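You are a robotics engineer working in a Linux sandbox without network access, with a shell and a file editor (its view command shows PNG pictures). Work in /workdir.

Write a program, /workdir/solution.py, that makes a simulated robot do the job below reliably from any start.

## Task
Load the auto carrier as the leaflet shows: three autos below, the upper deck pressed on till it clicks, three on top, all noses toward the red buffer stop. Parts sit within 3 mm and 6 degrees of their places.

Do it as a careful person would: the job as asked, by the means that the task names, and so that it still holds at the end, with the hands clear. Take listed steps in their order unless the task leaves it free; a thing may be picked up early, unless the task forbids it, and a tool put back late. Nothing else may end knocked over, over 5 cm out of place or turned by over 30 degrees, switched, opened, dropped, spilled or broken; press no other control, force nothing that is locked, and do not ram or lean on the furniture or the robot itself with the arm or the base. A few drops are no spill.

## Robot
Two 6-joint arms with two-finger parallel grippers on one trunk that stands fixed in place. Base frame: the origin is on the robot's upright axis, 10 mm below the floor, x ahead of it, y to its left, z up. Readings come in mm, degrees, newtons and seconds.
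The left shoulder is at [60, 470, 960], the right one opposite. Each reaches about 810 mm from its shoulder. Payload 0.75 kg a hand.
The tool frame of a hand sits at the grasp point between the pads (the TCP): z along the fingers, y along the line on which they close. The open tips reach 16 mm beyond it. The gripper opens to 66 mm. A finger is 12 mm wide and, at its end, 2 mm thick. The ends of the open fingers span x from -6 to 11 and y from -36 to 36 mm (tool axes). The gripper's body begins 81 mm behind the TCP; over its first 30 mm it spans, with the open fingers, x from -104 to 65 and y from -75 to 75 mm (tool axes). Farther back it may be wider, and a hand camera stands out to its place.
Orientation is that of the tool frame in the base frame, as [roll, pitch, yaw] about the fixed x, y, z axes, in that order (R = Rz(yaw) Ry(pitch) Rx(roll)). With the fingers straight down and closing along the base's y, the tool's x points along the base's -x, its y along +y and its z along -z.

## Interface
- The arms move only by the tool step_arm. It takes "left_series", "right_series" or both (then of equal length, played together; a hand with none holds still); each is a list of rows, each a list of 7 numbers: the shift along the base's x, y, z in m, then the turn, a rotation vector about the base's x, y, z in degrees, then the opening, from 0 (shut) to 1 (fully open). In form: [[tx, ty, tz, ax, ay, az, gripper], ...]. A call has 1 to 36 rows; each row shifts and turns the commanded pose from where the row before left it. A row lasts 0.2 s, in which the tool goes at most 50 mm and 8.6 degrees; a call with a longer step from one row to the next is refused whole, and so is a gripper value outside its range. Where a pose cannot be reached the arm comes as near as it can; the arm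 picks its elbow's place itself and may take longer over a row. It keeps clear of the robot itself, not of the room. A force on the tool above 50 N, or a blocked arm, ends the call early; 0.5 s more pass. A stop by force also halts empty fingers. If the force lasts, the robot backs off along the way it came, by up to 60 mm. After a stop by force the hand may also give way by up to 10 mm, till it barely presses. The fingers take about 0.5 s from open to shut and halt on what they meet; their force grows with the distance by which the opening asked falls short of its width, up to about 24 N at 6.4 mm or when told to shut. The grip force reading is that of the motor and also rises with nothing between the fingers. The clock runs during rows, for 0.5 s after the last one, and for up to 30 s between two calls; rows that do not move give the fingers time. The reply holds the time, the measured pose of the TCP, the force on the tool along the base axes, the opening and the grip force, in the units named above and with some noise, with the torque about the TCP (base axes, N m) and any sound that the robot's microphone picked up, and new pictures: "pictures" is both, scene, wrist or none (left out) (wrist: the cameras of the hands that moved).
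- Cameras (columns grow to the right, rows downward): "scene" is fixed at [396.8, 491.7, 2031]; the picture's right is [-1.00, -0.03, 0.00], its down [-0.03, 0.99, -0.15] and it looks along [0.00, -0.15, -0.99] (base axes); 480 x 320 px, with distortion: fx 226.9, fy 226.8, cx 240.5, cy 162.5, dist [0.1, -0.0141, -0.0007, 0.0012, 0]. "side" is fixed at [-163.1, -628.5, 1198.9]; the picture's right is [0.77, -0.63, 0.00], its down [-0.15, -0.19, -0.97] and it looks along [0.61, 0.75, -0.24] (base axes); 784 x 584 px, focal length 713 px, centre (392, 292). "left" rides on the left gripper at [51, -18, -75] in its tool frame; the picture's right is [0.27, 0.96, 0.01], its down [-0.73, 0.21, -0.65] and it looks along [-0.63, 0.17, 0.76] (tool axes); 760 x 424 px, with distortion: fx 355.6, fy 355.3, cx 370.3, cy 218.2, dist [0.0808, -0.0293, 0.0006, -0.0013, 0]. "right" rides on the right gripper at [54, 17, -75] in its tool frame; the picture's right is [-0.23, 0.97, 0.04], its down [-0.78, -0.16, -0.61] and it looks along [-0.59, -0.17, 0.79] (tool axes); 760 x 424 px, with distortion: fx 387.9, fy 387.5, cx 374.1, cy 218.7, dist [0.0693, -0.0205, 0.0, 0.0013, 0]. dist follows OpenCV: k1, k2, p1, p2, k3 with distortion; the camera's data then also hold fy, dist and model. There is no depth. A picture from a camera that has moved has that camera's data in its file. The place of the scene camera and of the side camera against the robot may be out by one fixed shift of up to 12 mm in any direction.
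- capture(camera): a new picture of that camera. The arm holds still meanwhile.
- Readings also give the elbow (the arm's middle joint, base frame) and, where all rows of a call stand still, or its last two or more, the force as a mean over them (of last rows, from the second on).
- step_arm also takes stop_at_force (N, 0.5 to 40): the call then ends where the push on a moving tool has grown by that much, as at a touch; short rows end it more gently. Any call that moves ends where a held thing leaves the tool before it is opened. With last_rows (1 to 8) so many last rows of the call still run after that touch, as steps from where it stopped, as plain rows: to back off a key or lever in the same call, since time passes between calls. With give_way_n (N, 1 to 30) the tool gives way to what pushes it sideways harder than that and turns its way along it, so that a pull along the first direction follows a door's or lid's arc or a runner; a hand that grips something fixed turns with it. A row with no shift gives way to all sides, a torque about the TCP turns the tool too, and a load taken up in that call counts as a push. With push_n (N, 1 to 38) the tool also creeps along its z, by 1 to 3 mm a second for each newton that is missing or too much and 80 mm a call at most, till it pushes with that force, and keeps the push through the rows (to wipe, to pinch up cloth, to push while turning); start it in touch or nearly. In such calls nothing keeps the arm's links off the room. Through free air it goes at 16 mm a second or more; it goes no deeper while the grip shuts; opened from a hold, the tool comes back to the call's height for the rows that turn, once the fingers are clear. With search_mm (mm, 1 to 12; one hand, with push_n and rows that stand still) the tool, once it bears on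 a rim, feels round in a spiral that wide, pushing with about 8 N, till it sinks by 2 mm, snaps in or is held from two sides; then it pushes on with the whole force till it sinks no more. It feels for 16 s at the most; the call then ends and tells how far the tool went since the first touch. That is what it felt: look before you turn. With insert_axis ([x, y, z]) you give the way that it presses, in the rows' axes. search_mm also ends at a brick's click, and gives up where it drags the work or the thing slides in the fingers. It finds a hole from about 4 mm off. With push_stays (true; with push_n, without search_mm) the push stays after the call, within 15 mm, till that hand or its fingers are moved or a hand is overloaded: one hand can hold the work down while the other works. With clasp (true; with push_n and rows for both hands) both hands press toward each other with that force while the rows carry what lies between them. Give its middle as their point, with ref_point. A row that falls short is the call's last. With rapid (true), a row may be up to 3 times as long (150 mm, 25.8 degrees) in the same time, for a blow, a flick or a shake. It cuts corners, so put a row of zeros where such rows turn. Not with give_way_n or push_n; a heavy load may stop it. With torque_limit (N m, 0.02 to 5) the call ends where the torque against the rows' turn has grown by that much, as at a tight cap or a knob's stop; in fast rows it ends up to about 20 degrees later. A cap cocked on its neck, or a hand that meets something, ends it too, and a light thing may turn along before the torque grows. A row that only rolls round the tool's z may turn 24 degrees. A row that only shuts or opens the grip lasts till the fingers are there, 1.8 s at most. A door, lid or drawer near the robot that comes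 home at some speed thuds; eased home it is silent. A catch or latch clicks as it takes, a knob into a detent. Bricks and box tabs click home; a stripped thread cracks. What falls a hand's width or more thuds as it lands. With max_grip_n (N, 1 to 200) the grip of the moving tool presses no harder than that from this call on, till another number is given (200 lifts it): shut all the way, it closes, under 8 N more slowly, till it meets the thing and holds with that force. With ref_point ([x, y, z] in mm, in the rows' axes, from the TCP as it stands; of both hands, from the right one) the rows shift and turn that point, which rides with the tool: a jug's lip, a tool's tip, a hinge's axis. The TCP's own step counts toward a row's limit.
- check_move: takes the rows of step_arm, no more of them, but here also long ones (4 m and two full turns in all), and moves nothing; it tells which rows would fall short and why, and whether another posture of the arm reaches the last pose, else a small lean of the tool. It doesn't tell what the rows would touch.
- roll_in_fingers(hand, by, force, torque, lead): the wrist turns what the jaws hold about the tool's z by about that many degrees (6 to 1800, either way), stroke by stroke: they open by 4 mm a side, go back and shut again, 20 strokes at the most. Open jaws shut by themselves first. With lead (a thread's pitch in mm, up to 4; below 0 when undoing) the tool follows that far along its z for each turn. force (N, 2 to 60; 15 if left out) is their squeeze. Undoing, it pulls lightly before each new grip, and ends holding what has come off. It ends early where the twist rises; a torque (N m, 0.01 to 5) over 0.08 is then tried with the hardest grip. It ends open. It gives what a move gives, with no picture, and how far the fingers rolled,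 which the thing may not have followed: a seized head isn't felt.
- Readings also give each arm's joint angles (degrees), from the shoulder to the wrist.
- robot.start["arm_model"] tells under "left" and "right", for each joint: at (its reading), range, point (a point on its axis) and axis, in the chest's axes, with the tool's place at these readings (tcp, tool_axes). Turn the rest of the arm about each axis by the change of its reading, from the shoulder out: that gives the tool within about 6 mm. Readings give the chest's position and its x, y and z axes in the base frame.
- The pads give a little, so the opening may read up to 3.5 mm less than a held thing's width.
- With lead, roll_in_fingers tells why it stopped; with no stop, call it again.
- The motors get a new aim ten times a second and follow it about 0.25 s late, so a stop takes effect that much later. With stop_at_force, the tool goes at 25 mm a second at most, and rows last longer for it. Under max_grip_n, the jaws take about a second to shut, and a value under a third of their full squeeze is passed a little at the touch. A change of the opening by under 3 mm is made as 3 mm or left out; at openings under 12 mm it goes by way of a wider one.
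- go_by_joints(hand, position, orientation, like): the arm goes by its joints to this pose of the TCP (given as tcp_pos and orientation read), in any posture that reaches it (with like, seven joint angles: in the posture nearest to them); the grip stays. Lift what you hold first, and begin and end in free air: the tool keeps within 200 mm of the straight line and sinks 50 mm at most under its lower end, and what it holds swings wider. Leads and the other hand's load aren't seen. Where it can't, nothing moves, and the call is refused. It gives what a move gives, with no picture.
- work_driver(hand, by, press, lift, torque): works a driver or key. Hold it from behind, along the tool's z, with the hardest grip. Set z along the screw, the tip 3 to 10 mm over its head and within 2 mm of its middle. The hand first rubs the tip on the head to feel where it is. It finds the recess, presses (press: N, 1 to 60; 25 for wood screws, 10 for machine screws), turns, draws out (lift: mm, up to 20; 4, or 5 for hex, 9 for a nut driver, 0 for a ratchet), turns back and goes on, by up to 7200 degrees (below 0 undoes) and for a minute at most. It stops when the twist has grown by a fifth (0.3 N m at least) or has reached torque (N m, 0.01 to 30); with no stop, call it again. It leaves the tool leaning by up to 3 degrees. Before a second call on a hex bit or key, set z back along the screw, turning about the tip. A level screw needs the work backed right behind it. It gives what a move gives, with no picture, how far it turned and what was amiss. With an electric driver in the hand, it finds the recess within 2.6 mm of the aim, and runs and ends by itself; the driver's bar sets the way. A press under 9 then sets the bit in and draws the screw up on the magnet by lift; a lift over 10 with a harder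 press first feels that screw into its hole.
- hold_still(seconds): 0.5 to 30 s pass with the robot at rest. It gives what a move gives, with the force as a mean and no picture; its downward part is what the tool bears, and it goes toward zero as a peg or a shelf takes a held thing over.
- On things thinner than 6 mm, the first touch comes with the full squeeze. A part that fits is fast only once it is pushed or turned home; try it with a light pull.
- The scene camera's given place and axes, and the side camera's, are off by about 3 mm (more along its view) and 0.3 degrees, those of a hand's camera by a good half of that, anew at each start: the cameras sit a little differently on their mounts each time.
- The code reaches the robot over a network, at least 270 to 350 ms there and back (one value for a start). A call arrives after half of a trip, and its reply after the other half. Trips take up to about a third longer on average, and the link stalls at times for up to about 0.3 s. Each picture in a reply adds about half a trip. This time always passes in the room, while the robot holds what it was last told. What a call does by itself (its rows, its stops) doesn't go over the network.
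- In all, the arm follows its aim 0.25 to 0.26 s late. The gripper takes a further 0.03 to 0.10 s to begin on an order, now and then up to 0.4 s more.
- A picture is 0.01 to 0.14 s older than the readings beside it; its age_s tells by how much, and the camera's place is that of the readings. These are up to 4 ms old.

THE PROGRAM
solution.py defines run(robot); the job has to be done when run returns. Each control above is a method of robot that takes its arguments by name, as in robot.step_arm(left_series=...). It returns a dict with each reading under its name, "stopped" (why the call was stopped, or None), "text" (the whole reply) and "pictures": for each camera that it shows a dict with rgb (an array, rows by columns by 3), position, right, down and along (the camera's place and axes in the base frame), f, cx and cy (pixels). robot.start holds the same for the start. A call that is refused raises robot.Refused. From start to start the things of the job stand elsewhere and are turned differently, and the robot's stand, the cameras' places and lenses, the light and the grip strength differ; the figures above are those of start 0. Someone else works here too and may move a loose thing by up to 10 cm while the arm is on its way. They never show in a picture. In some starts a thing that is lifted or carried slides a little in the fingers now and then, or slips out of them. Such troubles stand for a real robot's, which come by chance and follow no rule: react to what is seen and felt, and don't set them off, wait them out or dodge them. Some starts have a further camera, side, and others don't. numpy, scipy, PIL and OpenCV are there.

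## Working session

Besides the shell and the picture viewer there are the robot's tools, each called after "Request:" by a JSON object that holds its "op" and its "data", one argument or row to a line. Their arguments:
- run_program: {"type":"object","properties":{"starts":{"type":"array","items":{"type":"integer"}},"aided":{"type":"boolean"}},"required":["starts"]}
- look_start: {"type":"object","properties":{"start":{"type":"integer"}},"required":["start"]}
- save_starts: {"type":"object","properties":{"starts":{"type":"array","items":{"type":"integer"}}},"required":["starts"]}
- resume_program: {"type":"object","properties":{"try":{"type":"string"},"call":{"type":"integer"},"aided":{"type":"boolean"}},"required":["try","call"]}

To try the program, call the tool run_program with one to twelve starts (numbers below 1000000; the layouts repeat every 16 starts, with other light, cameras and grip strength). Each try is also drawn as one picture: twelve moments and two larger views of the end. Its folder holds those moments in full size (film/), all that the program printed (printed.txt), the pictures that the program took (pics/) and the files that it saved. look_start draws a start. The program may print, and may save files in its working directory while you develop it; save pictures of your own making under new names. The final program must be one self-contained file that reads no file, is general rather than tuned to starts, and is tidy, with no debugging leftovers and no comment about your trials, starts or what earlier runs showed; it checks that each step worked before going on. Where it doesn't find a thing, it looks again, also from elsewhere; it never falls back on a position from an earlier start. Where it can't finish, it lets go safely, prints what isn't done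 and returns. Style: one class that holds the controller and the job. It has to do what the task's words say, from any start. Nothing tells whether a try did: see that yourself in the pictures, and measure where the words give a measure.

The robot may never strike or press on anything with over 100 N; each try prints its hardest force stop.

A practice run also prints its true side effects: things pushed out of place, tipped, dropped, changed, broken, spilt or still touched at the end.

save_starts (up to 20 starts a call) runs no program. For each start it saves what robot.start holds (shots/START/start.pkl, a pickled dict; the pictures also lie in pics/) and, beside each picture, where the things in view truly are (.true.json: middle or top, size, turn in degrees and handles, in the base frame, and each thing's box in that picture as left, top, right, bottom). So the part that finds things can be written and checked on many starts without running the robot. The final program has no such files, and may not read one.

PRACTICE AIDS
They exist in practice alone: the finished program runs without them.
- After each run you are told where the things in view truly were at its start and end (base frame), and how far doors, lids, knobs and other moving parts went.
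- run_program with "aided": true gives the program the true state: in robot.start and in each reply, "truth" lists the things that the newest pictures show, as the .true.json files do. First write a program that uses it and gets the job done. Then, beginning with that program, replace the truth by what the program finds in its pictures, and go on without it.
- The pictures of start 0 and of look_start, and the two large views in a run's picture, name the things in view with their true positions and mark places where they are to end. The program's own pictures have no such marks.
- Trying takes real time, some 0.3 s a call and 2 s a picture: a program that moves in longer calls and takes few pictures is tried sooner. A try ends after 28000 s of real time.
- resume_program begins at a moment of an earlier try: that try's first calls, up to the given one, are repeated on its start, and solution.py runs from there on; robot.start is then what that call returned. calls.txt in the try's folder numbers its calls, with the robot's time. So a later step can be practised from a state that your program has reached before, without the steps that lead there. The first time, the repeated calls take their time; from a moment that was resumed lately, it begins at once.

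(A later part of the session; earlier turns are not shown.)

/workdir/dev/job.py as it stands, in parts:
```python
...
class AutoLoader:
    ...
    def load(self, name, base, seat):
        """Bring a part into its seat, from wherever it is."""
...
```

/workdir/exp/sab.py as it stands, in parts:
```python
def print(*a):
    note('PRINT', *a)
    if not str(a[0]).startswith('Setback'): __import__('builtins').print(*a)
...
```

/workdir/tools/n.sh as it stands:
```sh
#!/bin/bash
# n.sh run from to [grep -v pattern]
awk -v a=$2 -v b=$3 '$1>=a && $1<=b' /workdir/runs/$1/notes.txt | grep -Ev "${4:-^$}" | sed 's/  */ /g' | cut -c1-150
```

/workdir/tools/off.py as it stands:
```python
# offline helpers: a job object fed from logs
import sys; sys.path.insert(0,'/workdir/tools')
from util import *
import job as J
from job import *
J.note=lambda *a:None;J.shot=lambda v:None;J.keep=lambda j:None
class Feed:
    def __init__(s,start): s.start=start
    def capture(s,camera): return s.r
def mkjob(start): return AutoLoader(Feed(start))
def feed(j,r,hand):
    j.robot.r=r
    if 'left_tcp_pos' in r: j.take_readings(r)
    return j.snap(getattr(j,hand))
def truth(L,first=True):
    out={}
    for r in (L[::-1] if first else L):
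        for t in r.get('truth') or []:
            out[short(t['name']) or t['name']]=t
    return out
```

```bash
cd /workdir && sed -n 760,1016p dev/job.py
```

```text
                break
        self.relax(arm)
        self.let_go(arm)

    def set_down(self, arm, spot):
        """Put the held part on the table or the board."""
        name = arm.held
        self.travel(arm, shift(z=29) @ spot @ inv(arm.hold))
        self.check_hold(self.snap(arm))
        self.drive(arm, shift(z=10) @ spot @ inv(arm.hold))
        self.lower(arm)
        if arm.job.side:
            self.forget(name)

    def lay_aside(self, arm):
        """Put the held part on a free spot."""
        for _, spot in self.free_spots(arm, arm.held):
            for job in self.plan(arm, arm.held, self.takes(arm, arm.held), [spot], 8):
                return self.set_down(arm, job.poses[1])
        raise RuntimeError(f"there is no room to put the {title(arm.held)} down")

    def hold_out(self, arm, spot):
        """Bring the held part to a pose in the air."""
        self.travel(arm, spot @ inv(arm.hold))
        self.check_hold(self.snap(arm))
        self.drive(arm, spot @ inv(arm.hold))

    def follow(self, view, name):
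        """A part's pose by a picture that may show too little of it for a fit. Its paints must then be in place."""
        T = self.sight(view, name)
        if T is None:
            T = self.things[name].pose
            if agreement(view, BODIES[name], self.in_view(view, T), self.unhidden(view, name, T)) < 0.34:
                self.forget(name)
                raise RuntimeError(f"the {name} is not where it was")
        return T

    def inspect(self, name, taken):
        """A close picture of a part that has been touched, in which it is found again."""
        view = self.look(self.left, self.spots(name), 165 if name in AUTOS else 220, taken)
        if self.sight(view, name, 130) is None:
            self.forget(name)
            raise RuntimeError(f"the {title(name)} is not where it was put")
        return view

    def place(self, arm, base, hover):
        """Release the held part at a pose just above its seat, which is given in the frame of its base."""
        name = arm.held
        sink = 1.8 if name in AUTOS else 0.5

        def above(B, height):
            return shift(z=height) @ B @ hover @ inv(arm.hold)

        def miss(B):
            ends = np.array([(side * (17 if name in AUTOS else 108) * self.scale, 0, 0) for side in (1, -1)])
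            off = apply(inv(B @ hover) @ self.tool(arm) @ arm.hold, ends) - ends
            note("  miss", off.ravel())  #DEV
            return np.abs(off[:, :2]).max(0)

        B = self.things[base].pose
        if name in AUTOS:
            self.travel(arm, raised(arm, above(B, 27), 0))
            view = self.snap(arm)
        else:
            asides = [(z / 50 + abs(y) / 80, above(B, z) @ shift(x, y))
                      for x, y, z in product((0, -30), (-90, -65, 65, 90), (37, 60, 90))]
            view = self.vantage(arm, self.spots(base), [aside for aside in asides if akin(arm, aside[1], above(B, 0))])
        self.check_hold(view)
        B = self.follow(view, base)
        self.drive(arm, above(B, 25), above(B, 10))
        for attempt in range(8):
            if not self.settle(arm, above(B, 4.5 - sink), (1, 0.6, 1.5, 1, 1, 0.6)):
                raise RuntimeError(f"something keeps the {title(name)} from its seat")
            view = self.snap(arm)
            self.check_hold(view)
            B = self.follow(view, base) if name in AUTOS else B
            tolerance = np.multiply((1.6 if name in AUTOS else 1.2, 1), 1 + attempt / 8)
            if np.all(miss(B) < tolerance) or attempt == 7:
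                self.drive(arm, above(B, -sink), pace=4, free=False)
                if np.all(miss(B) < tolerance) or self.clicked and name == "deck":
                    break
                if name == "deck" and miss(B).max() > 3.5:
                    self.nudge(base)
                    raise RuntimeError("the deck has dragged on the carrier")
        self.let_go(arm)
        self.nudge(base)
        self.placed.append(name)

    def press_deck(self):
        """Push on the middle of the deck with shut fingers, harder and harder, till it clicks."""
        arm, deck = self.left, self.things["deck"].pose
        ways = [Record(cost=(lean / 3) ** 2, grip=hand_pose((0, 0, DECK_FLOOR * self.scale), flip, lean),
                       side=0, lift=0, opening=0, poses=[]) for flip in (0, 180) for lean in range(-15, 16, 5)]
        for way in self.plan(arm, "deck", ways, [deck])[:1]:
            self.travel(arm, raised(arm, shift(z=45) @ deck @ way.grip, 0))
            touch = self.follow(self.snap(arm), "deck") @ way.grip
            arm.opening = 0
            self.drive(arm, shift(z=20) @ touch, pace=8)
            if not self.settle(arm, shift(z=7) @ touch, (3, 2, 3, 3, 3, 3)):
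                raise RuntimeError("something keeps the fingers from the deck")
            for force in (8, 16, 23, 30, 35, 38):
                self.send(arm, [np.zeros(6)] * 10, push_n=force)
                note("push", force, gap(touch, self.tool(arm)))  #DEV
                if self.clicked:
                    break
            arm.command = arm.command @ shift(z=7 + force)
            doubt_play(arm)
            self.drive(arm, shift(z=30) @ touch, pace=8)

    # ------------------------------------------------------------- steps

    def stray(self, name, base, seat):
        """By how many tolerances a part is off its seat; at least two while it has not been seen there.

        The tolerances lie well within the job's, and widen a little for a part that was placed again.
        """
        thing, target = self.things[name], self.things[base].pose @ seat
        if name in (self.left.held, self.right.held):
            return np.inf
        if name in AUTOS:
            body, tolerance = shift(z=6), (2.6, 2.6, 12, 7, 4, 2.7)
        else:
            body, tolerance = shift(z=DECK_FLOOR), (3.3, 3.3, 3, 6, 1.3, 0.75)
            target = facing(target, thing.pose) @ shift(z=UNPRESSED)
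        T, target = thing.pose @ body, target @ body
        off = twist(inv(target) @ (slid(T, thing.sightings[-1].eye, target[2, 3]) if thing.sightings else T))
        off[2] = T[2, 3] - target[2, 3]
        if norm(off[:3]) < 30 and thing.sightings: note("seated?", name, off)  #DEV
        leeway = min(0.92 + 0.08 * self.placed.count(name), 1.3)
        return max(norm(off / tolerance) / leeway, 0 if thing.sightings else 2)

    def seated(self, name, base, seat):
        """Whether a part is in its seat. While that is in doubt, pictures from other sides decide."""
        views = []
        while 1 < (stray := self.stray(name, base, seat)) < 5 and len(views) < 3:
            view = self.inspect(name, views)
            if name in AUTOS:
                self.follow(view, base)
        return stray <= 1

    def in_order(self):
        """Whether all that has been loaded is still in its seat."""
        return all(name in self.things and self.seated(name, *seat) for name, seat in self.loaded.items())

    def advance(self, name, base, seat):
        """Take a part one stage nearer to its seat. The left arm loads; the right one brings things to it."""
        left, right = self.arms
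        B = self.things[base].pose
        target = B @ seat @ shift(z=HOVER)
        takes = {arm.hand: self.takes(arm, name) for arm in self.arms}
        helper = min(self.arms, key=lambda arm: (not arm.held, takes[arm.hand][0].cost if takes[arm.hand] else np.inf))
        relayed = name in AUTOS or self.side(name)
        direct, detour = [], []
        if not self.side(name) and right.held not in AUTOS:
            direct = self.plan(left, name, takes["left"], [target] if name in AUTOS else [target, target @ turn(z=180)])
        if not direct or direct[0].cost > 6 and not (left.held or right.held):
            if not relayed:
                helper, detour = right, [] if left.held else self.plan_handover()
            elif not direct or helper is right:
                detour = self.plan_relay(helper, name, target)
        if not direct + detour:
            raise RuntimeError(f"there is no way to take the {title(name)}")
        arm, job = (helper, detour[0]) if detour else (left, direct[0])
        if not arm.held:
            self.pick(arm, name, job)
        if detour:
            (self.set_down if relayed else self.hold_out)(arm, job.poses[1])
        elif name in AUTOS or self.in_order():
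            self.place(arm, base, inv(B) @ job.poses[1])
        else:
            self.lay_aside(arm)
            self.load_level(self.order[:3], "carrier", 0)

    def attempt(self, step, *arguments):
        """What a step reports, or None if it meets with a setback."""
        try:
            return step(*arguments)
        except (RuntimeError, ValueError, self.robot.Refused) as setback:
            note("SETBACK", setback if isinstance(setback, RuntimeError) else traceback.format_exc())  #DEV
            print(f"Setback: {setback}.")
            self.upset = True
            self.setbacks += 1
            return None

    def persist(self, step, tries, failure):
        """Repeat a step till it reports that its aim is reached."""
        for _ in range(tries):
            keep(self)  #DEV
            if self.attempt(step):
                self.setbacks = 0
                return
        raise TimeoutError(failure)

    def load(self, name, base, seat):
        """Bring a part into its seat, from wherever it is."""
        def step():
            self.locate(base)
            self.locate(name)
            return name == "deck" and self.clicked or self.seated(name, base, seat) or self.advance(name, base, seat)

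        self.persist(step, 14, f"the {title(name)} could not be put in its place")
        self.loaded[name] = base, seat

    def load_level(self, names, base, floor):
        """Load three autos, and see that all three are still in their bays."""
        for _ in range(6):
            for name, bay in zip(names, BAYS):
                self.load(name, base, scaled(shift(bay, 0, floor), self.scale))
            if all(self.things[name].sightings for name in names):
                return
        raise TimeoutError(f"the autos do not stay in their bays on the {base}")

    def fit_deck(self):
        """Set the deck into its sockets and press it home. From then on the carrier goes where the deck goes."""
        def step():
            self.load("deck", "carrier", np.eye(4))
            del self.loaded["deck"]
            self.press_deck()
            self.put("deck", self.things["deck"].pose, NUDGED if self.clicked else (5,) * 6)
            self.inspect("deck", [])
            if not self.clicked:
                self.advance("deck", "carrier", np.eye(4))
            return self.clicked

        self.clicked = False
        self.persist(step, 5, "the deck does not click into place")
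        self.loaded["carrier"] = "deck", np.eye(4)
        self.put("deck", facing(self.things["deck"].pose, self.things["carrier"].pose), (2, 2, 2, 1, 1, 1))

    def work(self):
        steps = ["the autos below", "the upper deck", "the autos on top"]
        try:
            self.order = self.read_leaflet()
            self.survey_table()
            self.load_level(self.order[:3], "carrier", 0)
            steps.pop(0)
            self.fit_deck()
            steps.pop(0)
            self.load_level(self.order[3:], "deck", DECK_FLOOR)
            print("The carrier is loaded.")
        except (RuntimeError, ValueError, TimeoutError, self.robot.Refused) as failure:
            note(traceback.format_exc())  #DEV
            print(f"Stopped, as {failure}. Not done: {', '.join(steps)}.")
        for arm in self.arms:
            self.withdraw(arm)

    def withdraw(self, arm):
        """Put down whatever the hand still holds, and take it clear."""
        for put_down in (self.lay_aside, self.lower):
            if arm.held:
                self.attempt(put_down, arm)
        self.attempt(self.open_wide, arm)
        self.attempt(self.park, arm)


def run(robot):
    AutoLoader(robot).work()
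```

```bash
cd /workdir && export OMP_NUM_THREADS=1 OPENBLAS_NUM_THREADS=1 && cat exp/sab.py && cat exp/all.py && tools/n.sh 021_start57 135 175 drive | cut -c1-170 | head -90
```

```text
def print(*a):
    note('PRINT', *a)
    if not str(a[0]).startswith('Setback'): __import__('builtins').print(*a)
class Sab(AutoLoader):
    def place(self, arm, base, hover):
        name = arm.held
        if name not in self.placed:
            if name == 'deck': hover = hover @ shift(108) @ turn(z=1.3) @ shift(-108)
            if name == self.order[1]: hover = hover @ shift(0, 3.5, 2)
        super().place(arm, base, hover)
    def stray(self, name, base, seat):
        s = super().stray(name, base, seat)
        return 0 if name == self.order[1] and name in self.placed and 'deck' not in self.placed and self.things[name].sightings and s < 6 else s
    def load_level(self, names, base, floor):
        if base == 'carrier': super().load_level(names, base, floor)
def main(robot):
    TAP.job = j = Sab(robot)
    j.work()
def print(*a):
    note('PRINT', *a)
    if not str(a[0]).startswith('Setback'): __import__('builtins').print(*a)
def main(robot):
    TAP.job = j = AutoLoader(robot)
    j.work()
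135 see yellow 2 0.79 0.80 251 [ 0.03 0.87 -0.21 2.37 -1.26 0.11] 
137 see yellow 2 0.70 0.80 233 [ 0.32 0.07 -0.9 -0.11 -0.13 0.16] 
140 gripped 20.20 21.19 [-0.68 -0.01 3.64]
142 hold 1 0.63 0.69 170 [ 0.14 0.19 -0.26 0.22 0.14 0.43]
148 pick left yellow 0.51 side 0 roll (0, 0) [0. 0. 3.62] lean 15.00 34
152 see yellow 4 0.79 0.71 236 [15.01 -2.61 -1.59 -0.52 -1.16 -0.46] 
154 see yellow 2 0.80 0.79 266 [ 0.65 -0.17 0.06 -0.44 -0.57 0.05] 
157 gripped 20.20 21.20 [0.25 0. 2.77]
159 hold 1 0.72 0.54 185 [ 0.63 -0.15 0.77 -0.01 0.04 -0.11]
159 see carrier 1 0.12 0.34 28 [-0.52 -0.15 -0.88 -0.33 -0.38 -0.46] 
159 SETBACK the carrier is not where it was
159 PRINT Setback: the carrier is not where it was.
161 see carrier 9 0.52 0.65 203 [495. 204. 830.] 
163 hold 1 0.72 0.56 186 [ 0.05 -0.02 0.17 -0.11 -0.01 0.08]
163 see carrier 1 0.60 0.74 168 [ 1.54 -1.6 -1.91 1.44 -2.63 0.28] 
167 SETBACK something keeps the yellow pickup from its seat
167 PRINT Setback: something keeps the yellow pickup from its seat.
169 hold 19 0.73 0.54 183 [-1.15 0.16 3.24 1.69 8.32 0.05]
169 see carrier 1 0.66 0.75 163 [-0.19 -0.19 -0.08 0.94 -1.89 0.06] 
173 SETBACK something keeps the yellow pickup from its seat
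173 PRINT Setback: something keeps the yellow pickup from its seat.
175 hold 1 0.63 0.43 162 [-0.17 0.2 0.64 0.38 3.16 0.05]
175 see carrier 1 0.56 0.76 127 [ 0.56 -0.44 -0.35 1.18 1.41 0.19] 
```

```bash
cd /workdir && export OMP_NUM_THREADS=1 OPENBLAS_NUM_THREADS=1 && cat tools/dv.py && cat tools/hist.py && python3 tools/hist.py 021_start57 100 200
```

```text
# dv.py RUN:call ... : pictures of a try with the fits drawn in -> view/a.png
import sys; sys.path.insert(0,'/workdir/tools')
from off import *
_c={}
def logs(run):
    if run not in _c: _c[run]=(pickle.load(open(f'runs/{run}/log.pkl','rb')),*pickle.load(open(f'runs/{run}/dbg.pkl','rb')))
    return _c[run]
def reply(run,i):
    r=logs(run)[0][i]
    return dict(r,pictures={k:dict(v,rgb=np.ascontiguousarray(cv2.imdecode(v['rgb'],1)[...,::-1])) for k,v in r['pictures'].items()})
def state(run,i):
    L,sh,st=logs(run);k=max(k for k in st if k<=i);j=mkjob(reply(run,0));l=[a.lens for a in j.arms];j.__dict__.update(pickle.loads(st[k]));j.left.lens,j.right.lens=l;return j
def view_of(j,run,i):
    L=logs(run)[0];j.take_readings(next(r for r in L[i::-1] if 'left_tcp_pos' in r));return feed(j,reply(run,i),list(L[i]['pictures'])[0])
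def drawn(view,fits,k=1,crop=False,gain=1.4):
    im=cv2.resize(np.clip(view.rgb[...,::-1]*gain,0,255).astype(np.uint8),None,fx=k,fy=k,interpolation=cv2.INTER_CUBIC);A=[]
    for n,(name,T) in enumerate(fits):
        px=(project(view,apply(T,visible_edges(view,BODIES[name],T,view.clear).spots))+.5)*k-.5;A.append(px)
        for p in px: cv2.circle(im,(int(round(p[0])),int(round(p[1]))),1 if k>1.5 else 0,[(0,255,0),(255,0,255),(255,255,0),(0,0,255)][n%4],-1)
    if crop and A and len(np.vstack(A)):
        A=np.vstack(A);a=np.maximum(A.min(0)-25,0).astype(int);b=(A.max(0)+25).astype(int);im=im[a[1]:b[1],a[0]:b[0]].copy()
    return im
def runname(a): return a if '_' in a else sorted(glob.glob(f'runs/*_start{a}'))[-1][5:]
if __name__=='__main__':
    ims=[];k=float(os.environ.get('K',1));os.system('rm -f view/a.png')
    for a in sys.argv[1:]:
        run,cs=a.split(':');run=runname(run)
        for c in map(int,cs.split(',')):
            v=develop(list(reply(run,c)['pictures'].values())[0]);ims.append(label(drawn(v,logs(run)[1][c][1],k,k>1),f'{run[9:]}:{c}'))
    mont(ims,int(os.environ.get('C',2)),'view/a.png')
# hist.py RUN [from to]: true moves of things over a try
import sys,pickle,numpy as np
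L=pickle.load(open(f'/workdir/runs/{sys.argv[1]}/log.pkl','rb'))
a,b=(int(x) for x in sys.argv[2:4]) if len(sys.argv)>3 else (0,9999)
last={}
for i,r in enumerate(L):
    for t in r.get('truth') or []:
        if 'yaw' not in t: continue
        v=np.r_[t['centre'],t['yaw'],t['tilt']]
        n=t['name']
        if n in last and np.abs(v-last[n]).max()>float(sys.argv[4] if len(sys.argv)>4 else 2):
            if a<=i<=b: print(i,n,last[n].astype(int).tolist(),'->',v.astype(int).tolist())
            last[n]=v
        last.setdefault(n,v)
104 teal model wagon [439, -65, 804, 9, 5] -> [431, 91, 830, 30, 1]
106 teal model wagon [431, 91, 830, 30, 1] -> [430, 90, 810, 29, 2]
107 teal model wagon [430, 90, 810, 29, 2] -> [431, 91, 800, 29, 1]
120 teal model wagon [431, 91, 800, 29, 1] -> [462, 265, 868, 107, 1]
122 teal model wagon [462, 265, 868, 107, 1] -> [461, 267, 849, 107, 2]
123 teal model wagon [461, 267, 849, 107, 2] -> [460, 267, 840, 107, 1]
126 teal model wagon [460, 267, 840, 107, 1] -> [462, 266, 837, 106, 2]
141 yellow model pickup [516, -137, 806, -29, 0] -> [431, 91, 829, 30, 1]
143 yellow model pickup [431, 91, 829, 30, 1] -> [430, 91, 810, 29, 1]
144 yellow model pickup [430, 91, 810, 29, 1] -> [430, 91, 803, 29, 1]
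145 yellow model pickup [430, 91, 803, 29, 1] -> [431, 92, 800, 29, 1]
158 yellow model pickup [431, 92, 800, 29, 1] -> [446, 336, 863, 107, 1]
160 yellow model pickup [446, 336, 863, 107, 1] -> [341, 375, 1006, 46, 10]
162 yellow model pickup [341, 375, 1006, 46, 10] -> [461, 276, 865, 106, 2]
164 yellow model pickup [461, 276, 865, 106, 2] -> [464, 273, 853, 107, 2]
165 teal model wagon [462, 266, 837, 106, 2] -> [467, 263, 834, 106, 0]
165 yellow model pickup [464, 273, 853, 107, 2] -> [466, 271, 848, 106, 11]
168 yellow model pickup [466, 271, 848, 106, 11] -> [464, 277, 863, 107, 11]
170 yellow model pickup [464, 277, 863, 107, 11] -> [464, 276, 849, 107, 5]
171 yellow model pickup [464, 276, 849, 107, 5] -> [464, 276, 848, 106, 8]
174 yellow model pickup [464, 276, 848, 106, 8] -> [463, 273, 859, 106, 8]
176 yellow model pickup [463, 273, 859, 106, 8] -> [459, 276, 848, 107, 8]
177 yellow model pickup [459, 276, 848, 107, 8] -> [462, 276, 847, 107, 9]
178 yellow model pickup [462, 276, 847, 107, 9] -> [464, 278, 844, 106, 19]
183 teal model wagon [467, 263, 834, 106, 0] -> [465, 262, 839, 107, 3]
183 yellow model pickup [464, 278, 844, 106, 19] -> [459, 279, 849, 107, 20]
185 teal model wagon [465, 262, 839, 107, 3] -> [464, 261, 836, 108, 5]
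185 yellow model pickup [459, 279, 849, 107, 20] -> [456, 297, 842, 104, 26]
186 yellow model pickup [456, 297, 842, 104, 26] -> [454, 300, 841, 101, 26]
192 teal model wagon [464, 261, 836, 108, 5] -> [179, 38, 926, 79, 38]
192 yellow model pickup [454, 300, 841, 101, 26] -> [456, 299, 834, 107, 0]
194 teal model wagon [179, 38, 926, 79, 38] -> [400, 85, 817, 0, 3]
196 teal model wagon [400, 85, 817, 0, 3] -> [401, 84, 803, 0, 3]
198 teal model wagon [401, 84, 803, 0, 3] -> [404, 81, 802, 0, 4]
199 teal model wagon [404, 81, 802, 0, 4] -> [404, 82, 800, 0, 0]
```

```bash
cd /workdir && export OMP_NUM_THREADS=1 OPENBLAS_NUM_THREADS=1 && python3 tools/dv.py 021_start57:130,159,161,163; tools/n.sh 021_start57 115 134 drive | cut -c1-170; cat tools/off.py; sed -n 1,275p dev/vision.py
```

```text
116 see teal 2 0.74 0.73 356 [ 0.07 -0.15 -0.45 -0.43 -0.7 0.07] 
119 gripped 19.70 21.19 [ 0.1 -0. 4.32]
121 hold 1 0.61 0.57 204 [ 0.03 -0.24 1.04 -0.23 0.41 -0.34]
121 see carrier 1 0.39 0.67 106 [ 0.27 1.4 -1.43 0.46 -2.87 -0.19] 
125 hold 1 0.59 0.53 196 [ 0.22 0.02 0.39 -0.08 -0.39 0.05]
125 see carrier 1 0.56 0.70 103 [-0.15 1.16 -1.46 0.66 -2.74 -0.11] 
125 miss [ 0.15 -0.01 1.75 0.15 -0.13 1.58]
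126 miss [-0.82 -0.17 -1.6 -0.82 -0.11 -1.5 ]
130 see teal 2 0.80 0.73 409 [-0.27 -0.04 -0.45 2.14 5.51 -0.42] 
130 see carrier 1 0.32 0.61 190 [ 0.51 1.41 -0.17 1.51 -2.92 -0.02] 
130 seated? teal [-1.64 4.19 2.7 1.84 -3.32 -0.84]
133 see blue 1 0.85 0.74 153 [-0.15 0.65 1.69 3.2 -1.34 1.5 ] 
133 see white 1 0.87 0.83 170 [ 0.02 0.69 -0.28 0.75 -0.22 0. ] 
133 see orange 1 0.84 0.65 295 [-0.42 -0.18 0.56 -0.87 0.41 -0.24] 
133 relay 0 [416. 90.] 90.00 2.82 2.48
133 relay 4 [428. 90.] 30.00 2.39 2.44
133 pick right yellow 2.44 side 0 roll (0, 0) [0. 0. 5.2] lean 35.00 34
# offline helpers: a job object fed from logs
import sys; sys.path.insert(0,'/workdir/tools')
from util import *
import job as J
from job import *
J.note=lambda *a:None;J.shot=lambda v:None;J.keep=lambda j:None
class Feed:
    def __init__(s,start): s.start=start
    def capture(s,camera): return s.r
def mkjob(start): return AutoLoader(Feed(start))
def feed(j,r,hand):
    j.robot.r=r
    if 'left_tcp_pos' in r: j.take_readings(r)
    return j.snap(getattr(j,hand))
def truth(L,first=True):
    out={}
    for r in (L[::-1] if first else L):
        for t in r.get('truth') or []:
            out[short(t['name']) or t['name']]=t
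    return out
from geom import *
# ---- BEGIN
# ---------------------------------------------------------------- shapes

PAINT = {
    "red": (140, 30, 22), "orange": (180, 90, 22), "yellow": (180, 142, 26),
    "teal": (32, 98, 90), "blue": (32, 54, 115), "white": (180, 172, 156),
    "glass": (26, 29, 30), "tyre": (20, 18, 16), "load bed": (98, 66, 36),
    "chock": (145, 112, 28), "floor": (84, 75, 64), "sill": (140, 133, 123),
    "oxide": (72, 28, 20), "buffer": (110, 21, 16), "plinth": (50, 30, 20),
}


def slab(x, y, half_length, half_width, bottom, top):
    """The corners of an upright box."""
    return [(x + a * half_length, y + b * half_width, z) for a in (1, -1) for b in (1, -1) for z in (bottom, top)]


def across(*points):
    """These corners together with their mirror images on the other flank."""
    return [(x, side * y, z) for x, y, z in points for side in (1, -1)]


def shape(solids):
    """A body made of convex solids, each given as (paint, corners)."""
    planes, first, spots, ways = [], [], [], []
    for _, corners in solids:
        hull = ConvexHull(corners)
        first.append(len(planes))
        planes.extend(np.unique(hull.equations.round(5), axis=0))
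        for i, k in np.ndindex(hull.neighbors.shape):
            j = hull.neighbors[i, k]
            if i < j and hull.equations[i, :3] @ hull.equations[j, :3] < 0.999:
                a, b = hull.points[np.delete(hull.simplices[i], k)]
                length = norm(b - a)
                count = int(min(length / 1.4, 4 * np.sqrt(length)))
                spots += [a + (b - a) * (n + 0.5) / count for n in range(count)]
                ways += [(b - a) / length] * count
    return Record(solids=[np.array(c, float) for _, c in solids],
                  paints=np.array([list(PAINT).index(p) for p, _ in solids]),
                  planes=np.array(planes), first=np.array(first),
                  spots=np.array(spots), ways=np.array(ways))


def lying(body, side):
    """A body's pose, rolled over by the angle side, in a level frame on the ground under its middle."""
    _, y, z = apply(turn(x=side), body.spots).T
    return shift(0, -(y.min() + y.max()) / 2, -z.min() if side else 0) @ turn(x=side)


def cast(body, eye, rays):
    """For each ray from the eye: where it meets the body (in ray lengths) and on which paint."""
    room = -(body.planes[:, :3] @ eye + body.planes[:, 3]).astype(np.float32)
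    slope = body.planes[:, :3].astype(np.float32) @ rays.T.astype(np.float32)
    reach = room[:, None] / (slope + 1e-12)
    depth, paint = np.full(len(rays), np.inf), np.full(len(rays), -1)
    for a, b, colour in zip(body.first, [*body.first[1:], None], body.paints):
        enter = np.where(slope[a:b] < 0, reach[a:b], -np.inf).max(0)
        leave = np.where(slope[a:b] < 0, np.inf, reach[a:b]).min(0)
        hit = (enter < leave) & (enter < depth) & (enter > 0)
        depth[hit], paint[hit] = enter[hit], colour
    return depth, paint


# -------------------------------------------------------------- pictures

def tone(rgb):
    """Colours as two hue axes and a damped brightness, so that shade changes them little."""
    rgb = np.asarray(rgb, np.float32)
    light = norm(rgb)[..., None] + 25
    hues = np.float32([[1.3, -1.3, 0], [0.55, 0.55, -1.1]])
    return np.concatenate([np.log(rgb + light / 5 + 8) @ hues.T, 0.33 * np.log(light)], -1)


TONES = tone(list(PAINT.values()))
STRESS = np.float32([1, 1, 1.7])


def likeness(tones, paint):
    """How much these tones look like a paint, from 0 to 1. Strong and dark hues vary the most."""
    aim = TONES[paint]
    spread = 0.13 + 0.2 * norm(aim[:2]) + max(1.6 - aim[2], 0)
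    return np.exp(-0.5 * np.square((tones - aim) / np.float32([spread, spread, 0.14])).sum(-1))


def develop(picture):
    """A picture freed of lens distortion, with its lens matrix."""
    K = np.array([[picture["f"], 0, picture["cx"] - 0.5],
                  [0, picture.get("fy", picture["f"]), picture["cy"] - 0.5], [0, 0, 1]])
    rgb = np.asarray(picture["rgb"], np.float32)
    size = rgb.shape[1::-1]
    lens = np.array(picture.get("dist", np.zeros(5)), float)
    u, v = cv2.initUndistortRectifyMap(K, lens, None, K, size, cv2.CV_32F)
    rgb = cv2.remap(rgb, u, v, cv2.INTER_LINEAR, borderMode=cv2.BORDER_REPLICATE)
    clear = (u > 1) & (v > 1) & (u < size[0] - 2) & (v < size[1] - 2)
    return Record(rgb=rgb, smooth=cv2.GaussianBlur(rgb, (3, 3), 0.7), K=K, clear=clear.astype(np.uint8))


def project(view, points):
    """Pixels of points that are given in the camera's frame."""
    p = points @ view.K.T
    return p[..., :2] / np.maximum(p[..., 2:], 1.0)


def sample(image, pixels):
    """The image's values at these pixels (rows by columns by 2); zero outside it."""
    return cv2.remap(image, pixels.astype(np.float32), None, cv2.INTER_LINEAR)


def outline(view, body, T, margin=0):
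    """The mask of the pixels that a body covers."""
    mask = np.zeros(view.clear.shape, np.uint8)
    for corners in body.solids:
        pixels = np.clip(project(view, apply(T, corners)), -2e4, 2e4)
        cv2.fillConvexPoly(mask, cv2.convexHull(pixels.round().astype(np.int32)), 1)
    return cv2.dilate(mask, np.ones((2 * margin + 1,) * 2, np.uint8))


def showing(view, body, T):
    """What part of a body lies in the picture and is not hidden by the fingers."""
    return sample(view.clear, project(view, apply(T, body.spots))[None]).mean()


def visible_edges(view, body, T, clear):
    """The body's edge points at which one paint meets another, or the background, in this view."""
    spots = apply(T, body.spots)
    keep = (spots[:, 2] > 10) & (sample(clear, project(view, spots)[None])[0] > 0)
    spots, ways = body.spots[keep], body.ways[keep]
    eye = inv(T)[:3, 3]
    rays = spots - eye
    aside = np.cross(rays, ways)
    facing = norm(aside) / norm(rays)
    aside *= (0.6 / view.K[0, 0] / np.maximum(facing, 1e-6))[:, None]
    depth, paint = cast(body, eye, np.r_[rays - aside, rays + aside])
    depth, paint = depth.reshape(2, -1), paint.reshape(2, -1)
    behind = (1 - depth.min(0)) * norm(rays)
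    good = (paint[0] != paint[1]) & (np.abs(behind) < 2.0) & (facing > 0.25)
    return Record(spots=spots[good], ways=ways[good], paints=paint[:, good])


def edge_matches(view, edges, T, clear, reach):
    """Across each edge point: where the picture has edges, and how well their colours suit it."""
    spots = apply(T, edges.spots)
    pixels = project(view, spots)
    along = project(view, apply(T, edges.spots + edges.ways)) - pixels
    weight = np.minimum(norm(along) / 2, 1)
    along /= norm(along)[:, None]
    normal = np.c_[-along[:, 1], along[:, 0]]
    steps = np.arange(-reach - 2, reach + 2.1, 0.5)
    lines = pixels[:, None] + steps[:, None] * normal[:, None]
    rgb = sum(sample(view.rgb, lines + k * along[:, None]) for k in (-1.2, 0, 1.2)) / 3
    seen = sample(clear, lines) > 0
    slope = norm(rgb[:, 4:] + rgb[:, 3:-1] - rgb[:, 1:-3] - rgb[:, :-4])
    low, mid, high = slope[:, 1:-3], slope[:, 2:-2], slope[:, 3:-1]
    peak = (mid > low) & (mid >= high) & (mid > 10) & seen[:, :-8] & seen[:, 8:]
    offset = steps[4:-4] + 0.25 * (high - low) / np.maximum(2 * mid - low - high, 1e-3) * peak
    tones = tone(rgb)
    known = edges.paints >= 0
    apart = norm(tones - TONES[edges.paints][:, :, None])
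    both = known.all(0)
    apart = np.where(both[:, None], apart, np.minimum(apart, 1.0) * known[:, :, None])
    contrast = np.where(both, norm(TONES[edges.paints[0]] - TONES[edges.paints[1]]), 0.25)
    side = (apart[0] - apart[1]) / contrast[:, None]
    sharp = mid / np.maximum(cv2.dilate(slope, np.ones((1, 9)))[:, 2:-2], 1)
    suit = np.clip(side[:, 8:] - side[:, :-8], 0, 1) * peak * sharp
    pull = normal @ view.K[:2, :2] / spots[:, 2:]
    pull = np.c_[pull, -(pull * spots[:, :2]).sum(1) / spots[:, 2]] @ T[:3, :3]
    jacobian = np.c_[pull, np.radians(np.cross(edges.spots, pull))]
    return Record(offset=offset, suit=suit, weight=weight, jacobian=jacobian)


def fit(view, body, guess, doubt, clear, reaches):
    """Lay a body's edges on the picture's, near a guessed pose in the camera's frame.

    doubt gives how far off the guess may be, along and about the body's axes. The result has
    the pose, the share of the visible edges that were met, and the information on the pose.
    """
    T, prior = guess, np.diag(1 / np.square(doubt, dtype=float))
    for reach in reaches:
        edges = visible_edges(view, body, T, clear)
        if len(edges.spots) < 12:
            return Record(pose=T, share=0.0, count=0, info=np.zeros((6, 6)))
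        match = edge_matches(view, edges, T, clear, reach)
        J, drift, step = match.jacobian, twist(inv(guess) @ T), np.zeros(6)
        for width in np.geomspace(reach / 2, max(reach / 6, 0.6), 8):
            miss = match.offset - (J @ step)[:, None]
            votes = match.suit ** 2 * np.exp(-0.5 * (miss / width) ** 2)
            total = votes.sum(1)
            aim = (votes * match.offset).sum(1) / (total + 1e-9)
            weight = match.weight * total / (total + 0.15) / (1 + width ** 2)
            info = J.T @ (J * weight[:, None])
            step = np.linalg.solve(info + prior, J.T @ (weight * aim) - prior @ drift)
        T = T @ pose(step[:3], step[3:])
    miss = match.offset - (J @ step)[:, None]
    met = (np.minimum(2 * match.suit, 1) * np.exp(-0.5 * miss ** 2)).max(1)
    return Record(pose=T, share=np.average(met, weights=match.weight), count=met @ match.weight, info=info)


def rays_through(view, T, columns, rows):
    """The eye and the rays through these pixels, in the frame of a body at pose T."""
    return inv(T)[:3, 3], np.c_[columns, rows, np.ones(len(rows))] @ inv(view.K).T @ T[:3, :3]


def agreement(view, body, T, clear):
    """How well the picture has the body's paints where they belong, from 0 to 1. Its first paint counts most."""
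    rows, columns = np.nonzero(outline(view, body, T) & clear)
    if len(rows) < 50:
        return 0.0
    some = np.random.default_rng(0).integers(len(rows), size=600)
    paints = cast(body, *rays_through(view, T, columns[some], rows[some]))[1]
    tones, paints = tone(view.smooth[rows[some], columns[some]])[paints >= 0], paints[paints >= 0]
    if not len(paints):
        return 0.0
    tones -= np.clip(np.median(tones - TONES[paints], 0), (-0.06, -0.12, -0.25), (0.06, 0.12, 0.1))
    kinds, counts = np.unique(paints, return_counts=True)
    likes = np.array([likeness(tones[paints == paint], paint).mean() for paint in kinds])
    counts[kinds == body.paints[0]] += len(paints) // 3
    return np.prod((likes + 0.02) ** (counts / counts.sum()))


def plan_view(view, centre, radius, cell):
    """A square grid of points in a level plane, and their pixels."""
    steps = np.arange(-radius, radius, cell)
    grid = centre + np.stack(np.meshgrid(steps, steps, [0]), -1)[:, :, 0]
    return grid, project(view, apply(inv(view.pose), grid))


def likely_poses(view, body, centre, radius, scale, count, side):
    """The poses around a centre at which the picture's paints and edges lie most as a body's do.

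    The body stands upright, or lies rolled over by the angle side.
    """
    half = np.abs(body.spots).max(0)
    cell, pitch = (1.8, 12) if half[0] < 60 else (3.0, 3)
    size = 2 * int(norm(half) / cell) + 3
    steps = (np.arange(2 * size) - size + 0.5) * cell / 2
    x, y = np.meshgrid(steps, steps)
    rest = lying(body, side)
    near = np.abs(y) < norm(half[1:])
    depth, paints = cast(body, apply(inv(rest), (0, 0, 1e4)),
                         np.c_[x[near], y[near], np.full(near.sum(), -1e4)] @ rest[:3, :3])
    top = scale * 1e4 * (1 - np.percentile(depth[paints >= 0], 30))
    grid, pixels = plan_view(view, centre + (0, 0, top), radius, scale * cell / 2)
    tones, seen = tone(sample(view.smooth, pixels)), cv2.erode(sample(view.clear, pixels), np.ones((3, 3)))
    kinds, counts = np.unique(paints[paints >= 0], return_counts=True)
    stencils = np.zeros((*x.shape, len(kinds)), np.float32)
    stencils[near] = paints[:, None] == kinds
    likes = np.dstack([likeness(tones, paint) - 0.25 for paint in kinds])
    layers = cv2.split(halved(np.dstack([likes, grain(tones * STRESS * 14)]) * seen[..., None]))
    yaws, scores = np.arange(0, 360, pitch), []
    for yaw in yaws:
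        turned = cv2.warpAffine(stencils, cv2.getRotationMatrix2D((size - 0.5,) * 2, -float(yaw), 1), x.shape)
        lines = grain(3 * turned)
        pattern = halved(np.dstack([turned / np.sqrt(counts) / np.sqrt(counts).sum(),
                                    0.4 * lines / np.square(lines).sum()]))
        scores.append(sum(cv2.filter2D(layer, -1, part, borderType=cv2.BORDER_CONSTANT)
                          for layer, part in zip(layers, cv2.split(pattern))))
    score, best, places = np.max(scores, 0), np.argmax(scores, 0), halved(grid) - (0, 0, top)
    poses, least = [], max(0.5 * score.max(), 0.05)
    while len(poses) < count and score.max() > least:
        at = np.unravel_index(score.argmax(), score.shape)
        poses.append(pose(places[at], (0, 0, yaws[best[at]])) @ scaled(rest, scale))
        score[norm(places - places[at]) < 15] = 0
    return poses


def grain(image):
    """Where an image has edges, the cosine and sine of twice their direction."""
    x, y = np.atleast_3d(cv2.Sobel(image, -1, 1, 0) / 4, cv2.Sobel(image, -1, 0, 1) / 4)
    field = np.dstack([(x * x - y * y).sum(2), 2 * (x * y).sum(2)]) / (1 + (x * x + y * y).sum(2, keepdims=True))
    return cv2.GaussianBlur(field, (0, 0), 0.8)


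def halved(image):
    return cv2.resize(image, None, fx=0.5, fy=0.5, interpolation=cv2.INTER_AREA)
```

View /workdir/view/a.png

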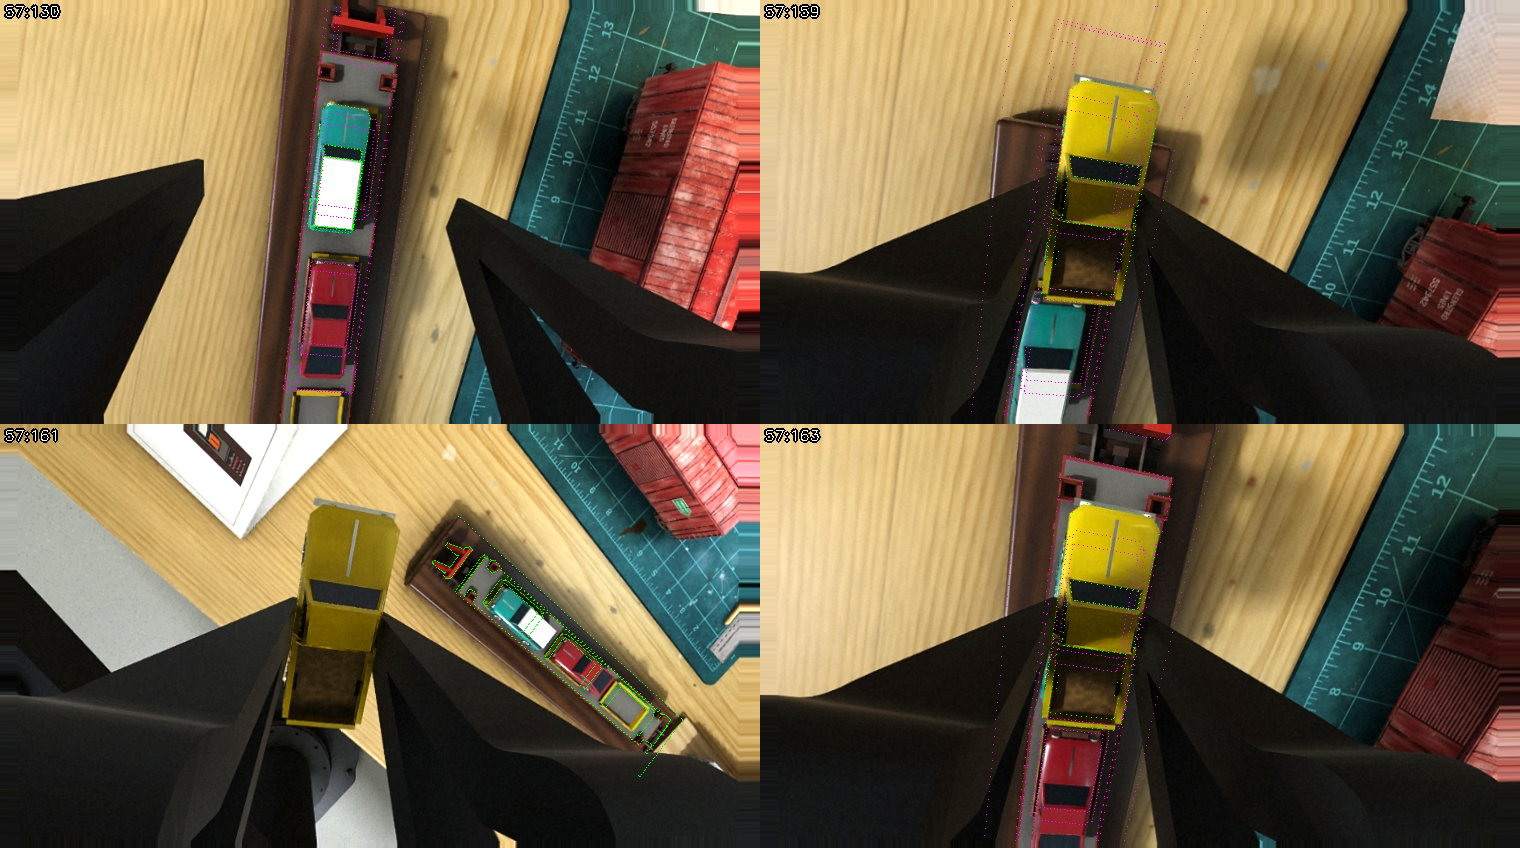

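```bash
cd /workdir && export OMP_NUM_THREADS=1 OPENBLAS_NUM_THREADS=1 && tools/n.sh 021_start57 0 100 drive | grep -E "carrier|survey|redness|SETB|pick" | cut -c1-170; python3 - <<'E'
import pickle
L=pickle.load(open('runs/021_start57/log.pkl','rb'))
last=None
for i,r in enumerate(L):
    for t in r.get('truth') or []:
        if 'carrier' in t['name'] or 'track' in t['name']:
            v=(t['name'],[round(x) for x in t['centre']],round(t.get('yaw',0)))
            if v!=last: print(i,v)
            last=v
E
```

```text
8 see carrier 15 0.59 0.74 299 [478. 291. 820.] 
8 survey [-1.52 -0.69 0.54 4.34 -2. -0.66] [-0.76 1.65 0.27] 0.98 791.73
10 see carrier 18 0.62 0.64 472 [-4.37 1.42 2.02 0.73 0.84 0.31] 
10 survey [-1.47 -0.74 0.69 4.19 -2.8 0.82] [-0.76 1.65 0.27] 0.96 796.95
13 see carrier 18 0.58 0.68 522 [-0.42 -0.17 -1.21 -0.19 0.45 0.08] 
13 survey [-1.49 -0.27 -0.02 4.25 -2.76 0.97] [-0.77 1.65 0.28] 0.97 795.96
15 see carrier 18 0.64 0.73 520 [ 1.13 0.06 -0.1 1.12 -3.46 -0.08] 
15 survey [-1.51 -0.2 -0.05 4.3 -2.65 0.92] [-0.78 1.65 0.27] 0.96 796.01
18 survey [ 0.92 0.61 -0.31 -2.66 1.41 -0.89] [ 1.54 2.28 -4.47] 0.96 796.65
20 survey [ 0.99 -0.7 1.45 -2.92 -0.36 -3.97] [ 0.95 1.8 -2.97] 0.97 792.56
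22 survey [ 1.11 -0.02 0.5 -3.28 -0.31 -3.86] [ 0.37 1.33 -1.47] 0.97 792.53
24 survey [ 1.21 -0. 0.42 -3.54 -0.21 -3.97] [ 0.37 1.33 -1.46] 0.97 792.95
24 redness 78 0.19
24 redness 52 1.06
24 see carrier 1 0.63 0.78 321 [-0.15 -0.06 -0.37 0.57 -1.43 0.02] 
24 see carrier 1 0.65 0.66 511 [ 0.03 0.27 0.98 0.2 0.45 -0.02] 
24 see carrier 1 0.61 0.70 555 [-0.53 0.37 -0.54 -0.12 0.65 -0.02] 
24 see carrier 1 0.68 0.77 541 [ 0.31 0.49 -0.82 1.11 -2.93 -0.18] 
26 pick right red 2.56 side 0 roll (0, 0) [0. 0. 4.83] lean 30.00 34
42 pick left red 0.77 side 0 roll (0, 0) [-0. -0. 3.66] lean 15.00 34
52 see carrier 1 0.40 0.60 158 [ 1.93 2.02 -0.71 1.6 0.15 0.72] 
56 see carrier 1 0.55 0.64 154 [ 0.49 -1.49 -1.14 0.08 0.8 0.35] 
59 see carrier 1 0.45 0.63 141 [ 0.57 -1.09 -0.36 -0.05 0.64 0.27] 
64 see carrier 1 0.31 0.50 218 [-0.08 0.62 0.3 -0.1 -0.04 0.12] 
67 see carrier 1 0.41 0.65 278 [-0.22 0.64 0.06 -0.48 -0.12 0.02] 
69 see carrier 1 0.26 0.66 102 [ 1.13 -1.4 -0.06 -0.26 -0.4 0.03] 
69 pick left red 7.81 side 0 roll (2, 0) [0. 0.14 6.39] lean 5.00 34
80 see carrier 1 0.39 0.58 157 [ 0.92 -0.92 -0.82 -0.05 0.27 0.14] 
83 see carrier 1 0.41 0.59 166 [-0.65 2.62 0.33 0.33 0.28 -0.04] 
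85 see carrier 1 0.44 0.60 170 [-0.25 1.42 0.3 0.37 0.25 -0.09] 
90 see carrier 1 0.35 0.52 257 [ 0.19 0.24 0.22 -0.13 0.02 0.03] 
93 see carrier 1 0.44 0.64 302 [-0.92 3.09 0.58 -0.26 -0.14 -0.01] 
96 pick right teal 2.43 side 0 roll (0, 0) [0. 0. 5.2] lean 35.00 34
0 ('auto carrier', [467, 260, 811], 106)
2 ('auto carrier leaflet', [383, 660, 924], -80)
3 ('auto carrier', [467, 260, 811], 106)
3 ('auto carrier leaflet', [383, 660, 924], -80)
4 ('auto carrier', [467, 260, 811], 106)
4 ('auto carrier leaflet', [383, 660, 924], -80)
5 ('auto carrier', [467, 260, 811], 106)
5 ('auto carrier leaflet', [383, 660, 924], -80)
6 ('auto carrier', [467, 260, 811], 106)
6 ('auto carrier leaflet', [383, 660, 924], -80)
7 ('auto carrier', [467, 260, 811], 106)
16 ('auto carrier leaflet', [383, 660, 924], -80)
17 ('auto carrier', [467, 260, 811], 106)
17 ('auto carrier leaflet', [383, 660, 924], -80)
18 ('auto carrier', [467, 260, 811], 106)
18 ('auto carrier leaflet', [383, 660, 924], -80)
19 ('auto carrier', [467, 260, 811], 106)
19 ('auto carrier leaflet', [383, 660, 924], -80)
20 ('auto carrier', [467, 260, 811], 106)
20 ('auto carrier leaflet', [383, 660, 924], -80)
21 ('auto carrier', [467, 260, 811], 106)
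23 ('auto carrier leaflet', [383, 660, 924], -80)
24 ('auto carrier', [467, 260, 811], 106)
24 ('auto carrier leaflet', [383, 660, 924], -80)
25 ('auto carrier', [467, 260, 811], 106)
25 ('auto carrier leaflet', [383, 660, 924], -80)
26 ('auto carrier', [467, 260, 811], 106)
26 ('auto carrier leaflet', [383, 660, 924], -80)
27 ('auto carrier', [467, 260, 811], 106)
43 ('auto carrier leaflet', [383, 660, 924], -80)
44 ('auto carrier', [485, 206, 811], 107)
61 ('auto carrier', [484, 206, 811], 107)
78 ('auto carrier', [485, 206, 811], 107)
94 ('auto carrier leaflet', [383, 660, 924], -80)
95 ('auto carrier', [485, 206, 811], 107)
95 ('auto carrier leaflet', [383, 660, 924], -80)
96 ('auto carrier', [485, 206, 811], 107)
96 ('auto carrier leaflet', [383, 660, 924], -80)
97 ('auto carrier', [485, 206, 811], 107)
111 ('auto carrier leaflet', [383, 660, 924], -80)
112 ('auto carrier', [485, 206, 811], 107)
112 ('auto carrier leaflet', [383, 660, 924], -80)
113 ('auto carrier', [485, 206, 811], 107)
131 ('auto carrier leaflet', [383, 660, 924], -80)
132 ('auto carrier', [485, 206, 811], 107)
132 ('auto carrier leaflet', [383, 660, 924], -80)
133 ('auto carrier', [485, 206, 811], 107)
133 ('auto carrier leaflet', [383, 660, 924], -80)
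134 ('auto carrier', [485, 206, 811], 107)
149 ('auto carrier leaflet', [383, 660, 924], -80)
150 ('auto carrier', [485, 206, 811], 107)
150 ('auto carrier leaflet', [383, 660, 924], -80)
151 ('auto carrier', [485, 206, 811], 107)
160 ('auto carrier leaflet', [383, 660, 924], -80)
161 ('auto carrier', [485, 206, 811], 107)
161 ('auto carrier leaflet', [383, 660, 924], -80)
162 ('auto carrier', [485, 206, 811], 107)
210 ('auto carrier leaflet', [383, 660, 924], -80)
211 ('auto carrier', [485, 206, 811], 107)
211 ('auto carrier leaflet', [383, 660, 924], -80)
212 ('auto carrier', [485, 206, 811], 107)
212 ('auto carrier leaflet', [383, 660, 924], -80)
213 ('auto carrier', [485, 206, 811], 107)
215 ('auto carrier leaflet', [383, 660, 924], -80)
216 ('auto carrier', [485, 206, 811], 107)
225 ('auto carrier', [484, 207, 811], 107)
244 ('auto carrier', [483, 206, 811], 107)
245 ('auto carrier', [482, 206, 811], 107)
283 ('auto carrier', [481, 206, 811], 107)
292 ('auto carrier', [479, 205, 811], 107)
293 ('auto carrier', [477, 206, 811], 107)
300 ('auto carrier leaflet', [383, 660, 924], -80)
301 ('auto carrier', [477, 206, 811], 107)
```

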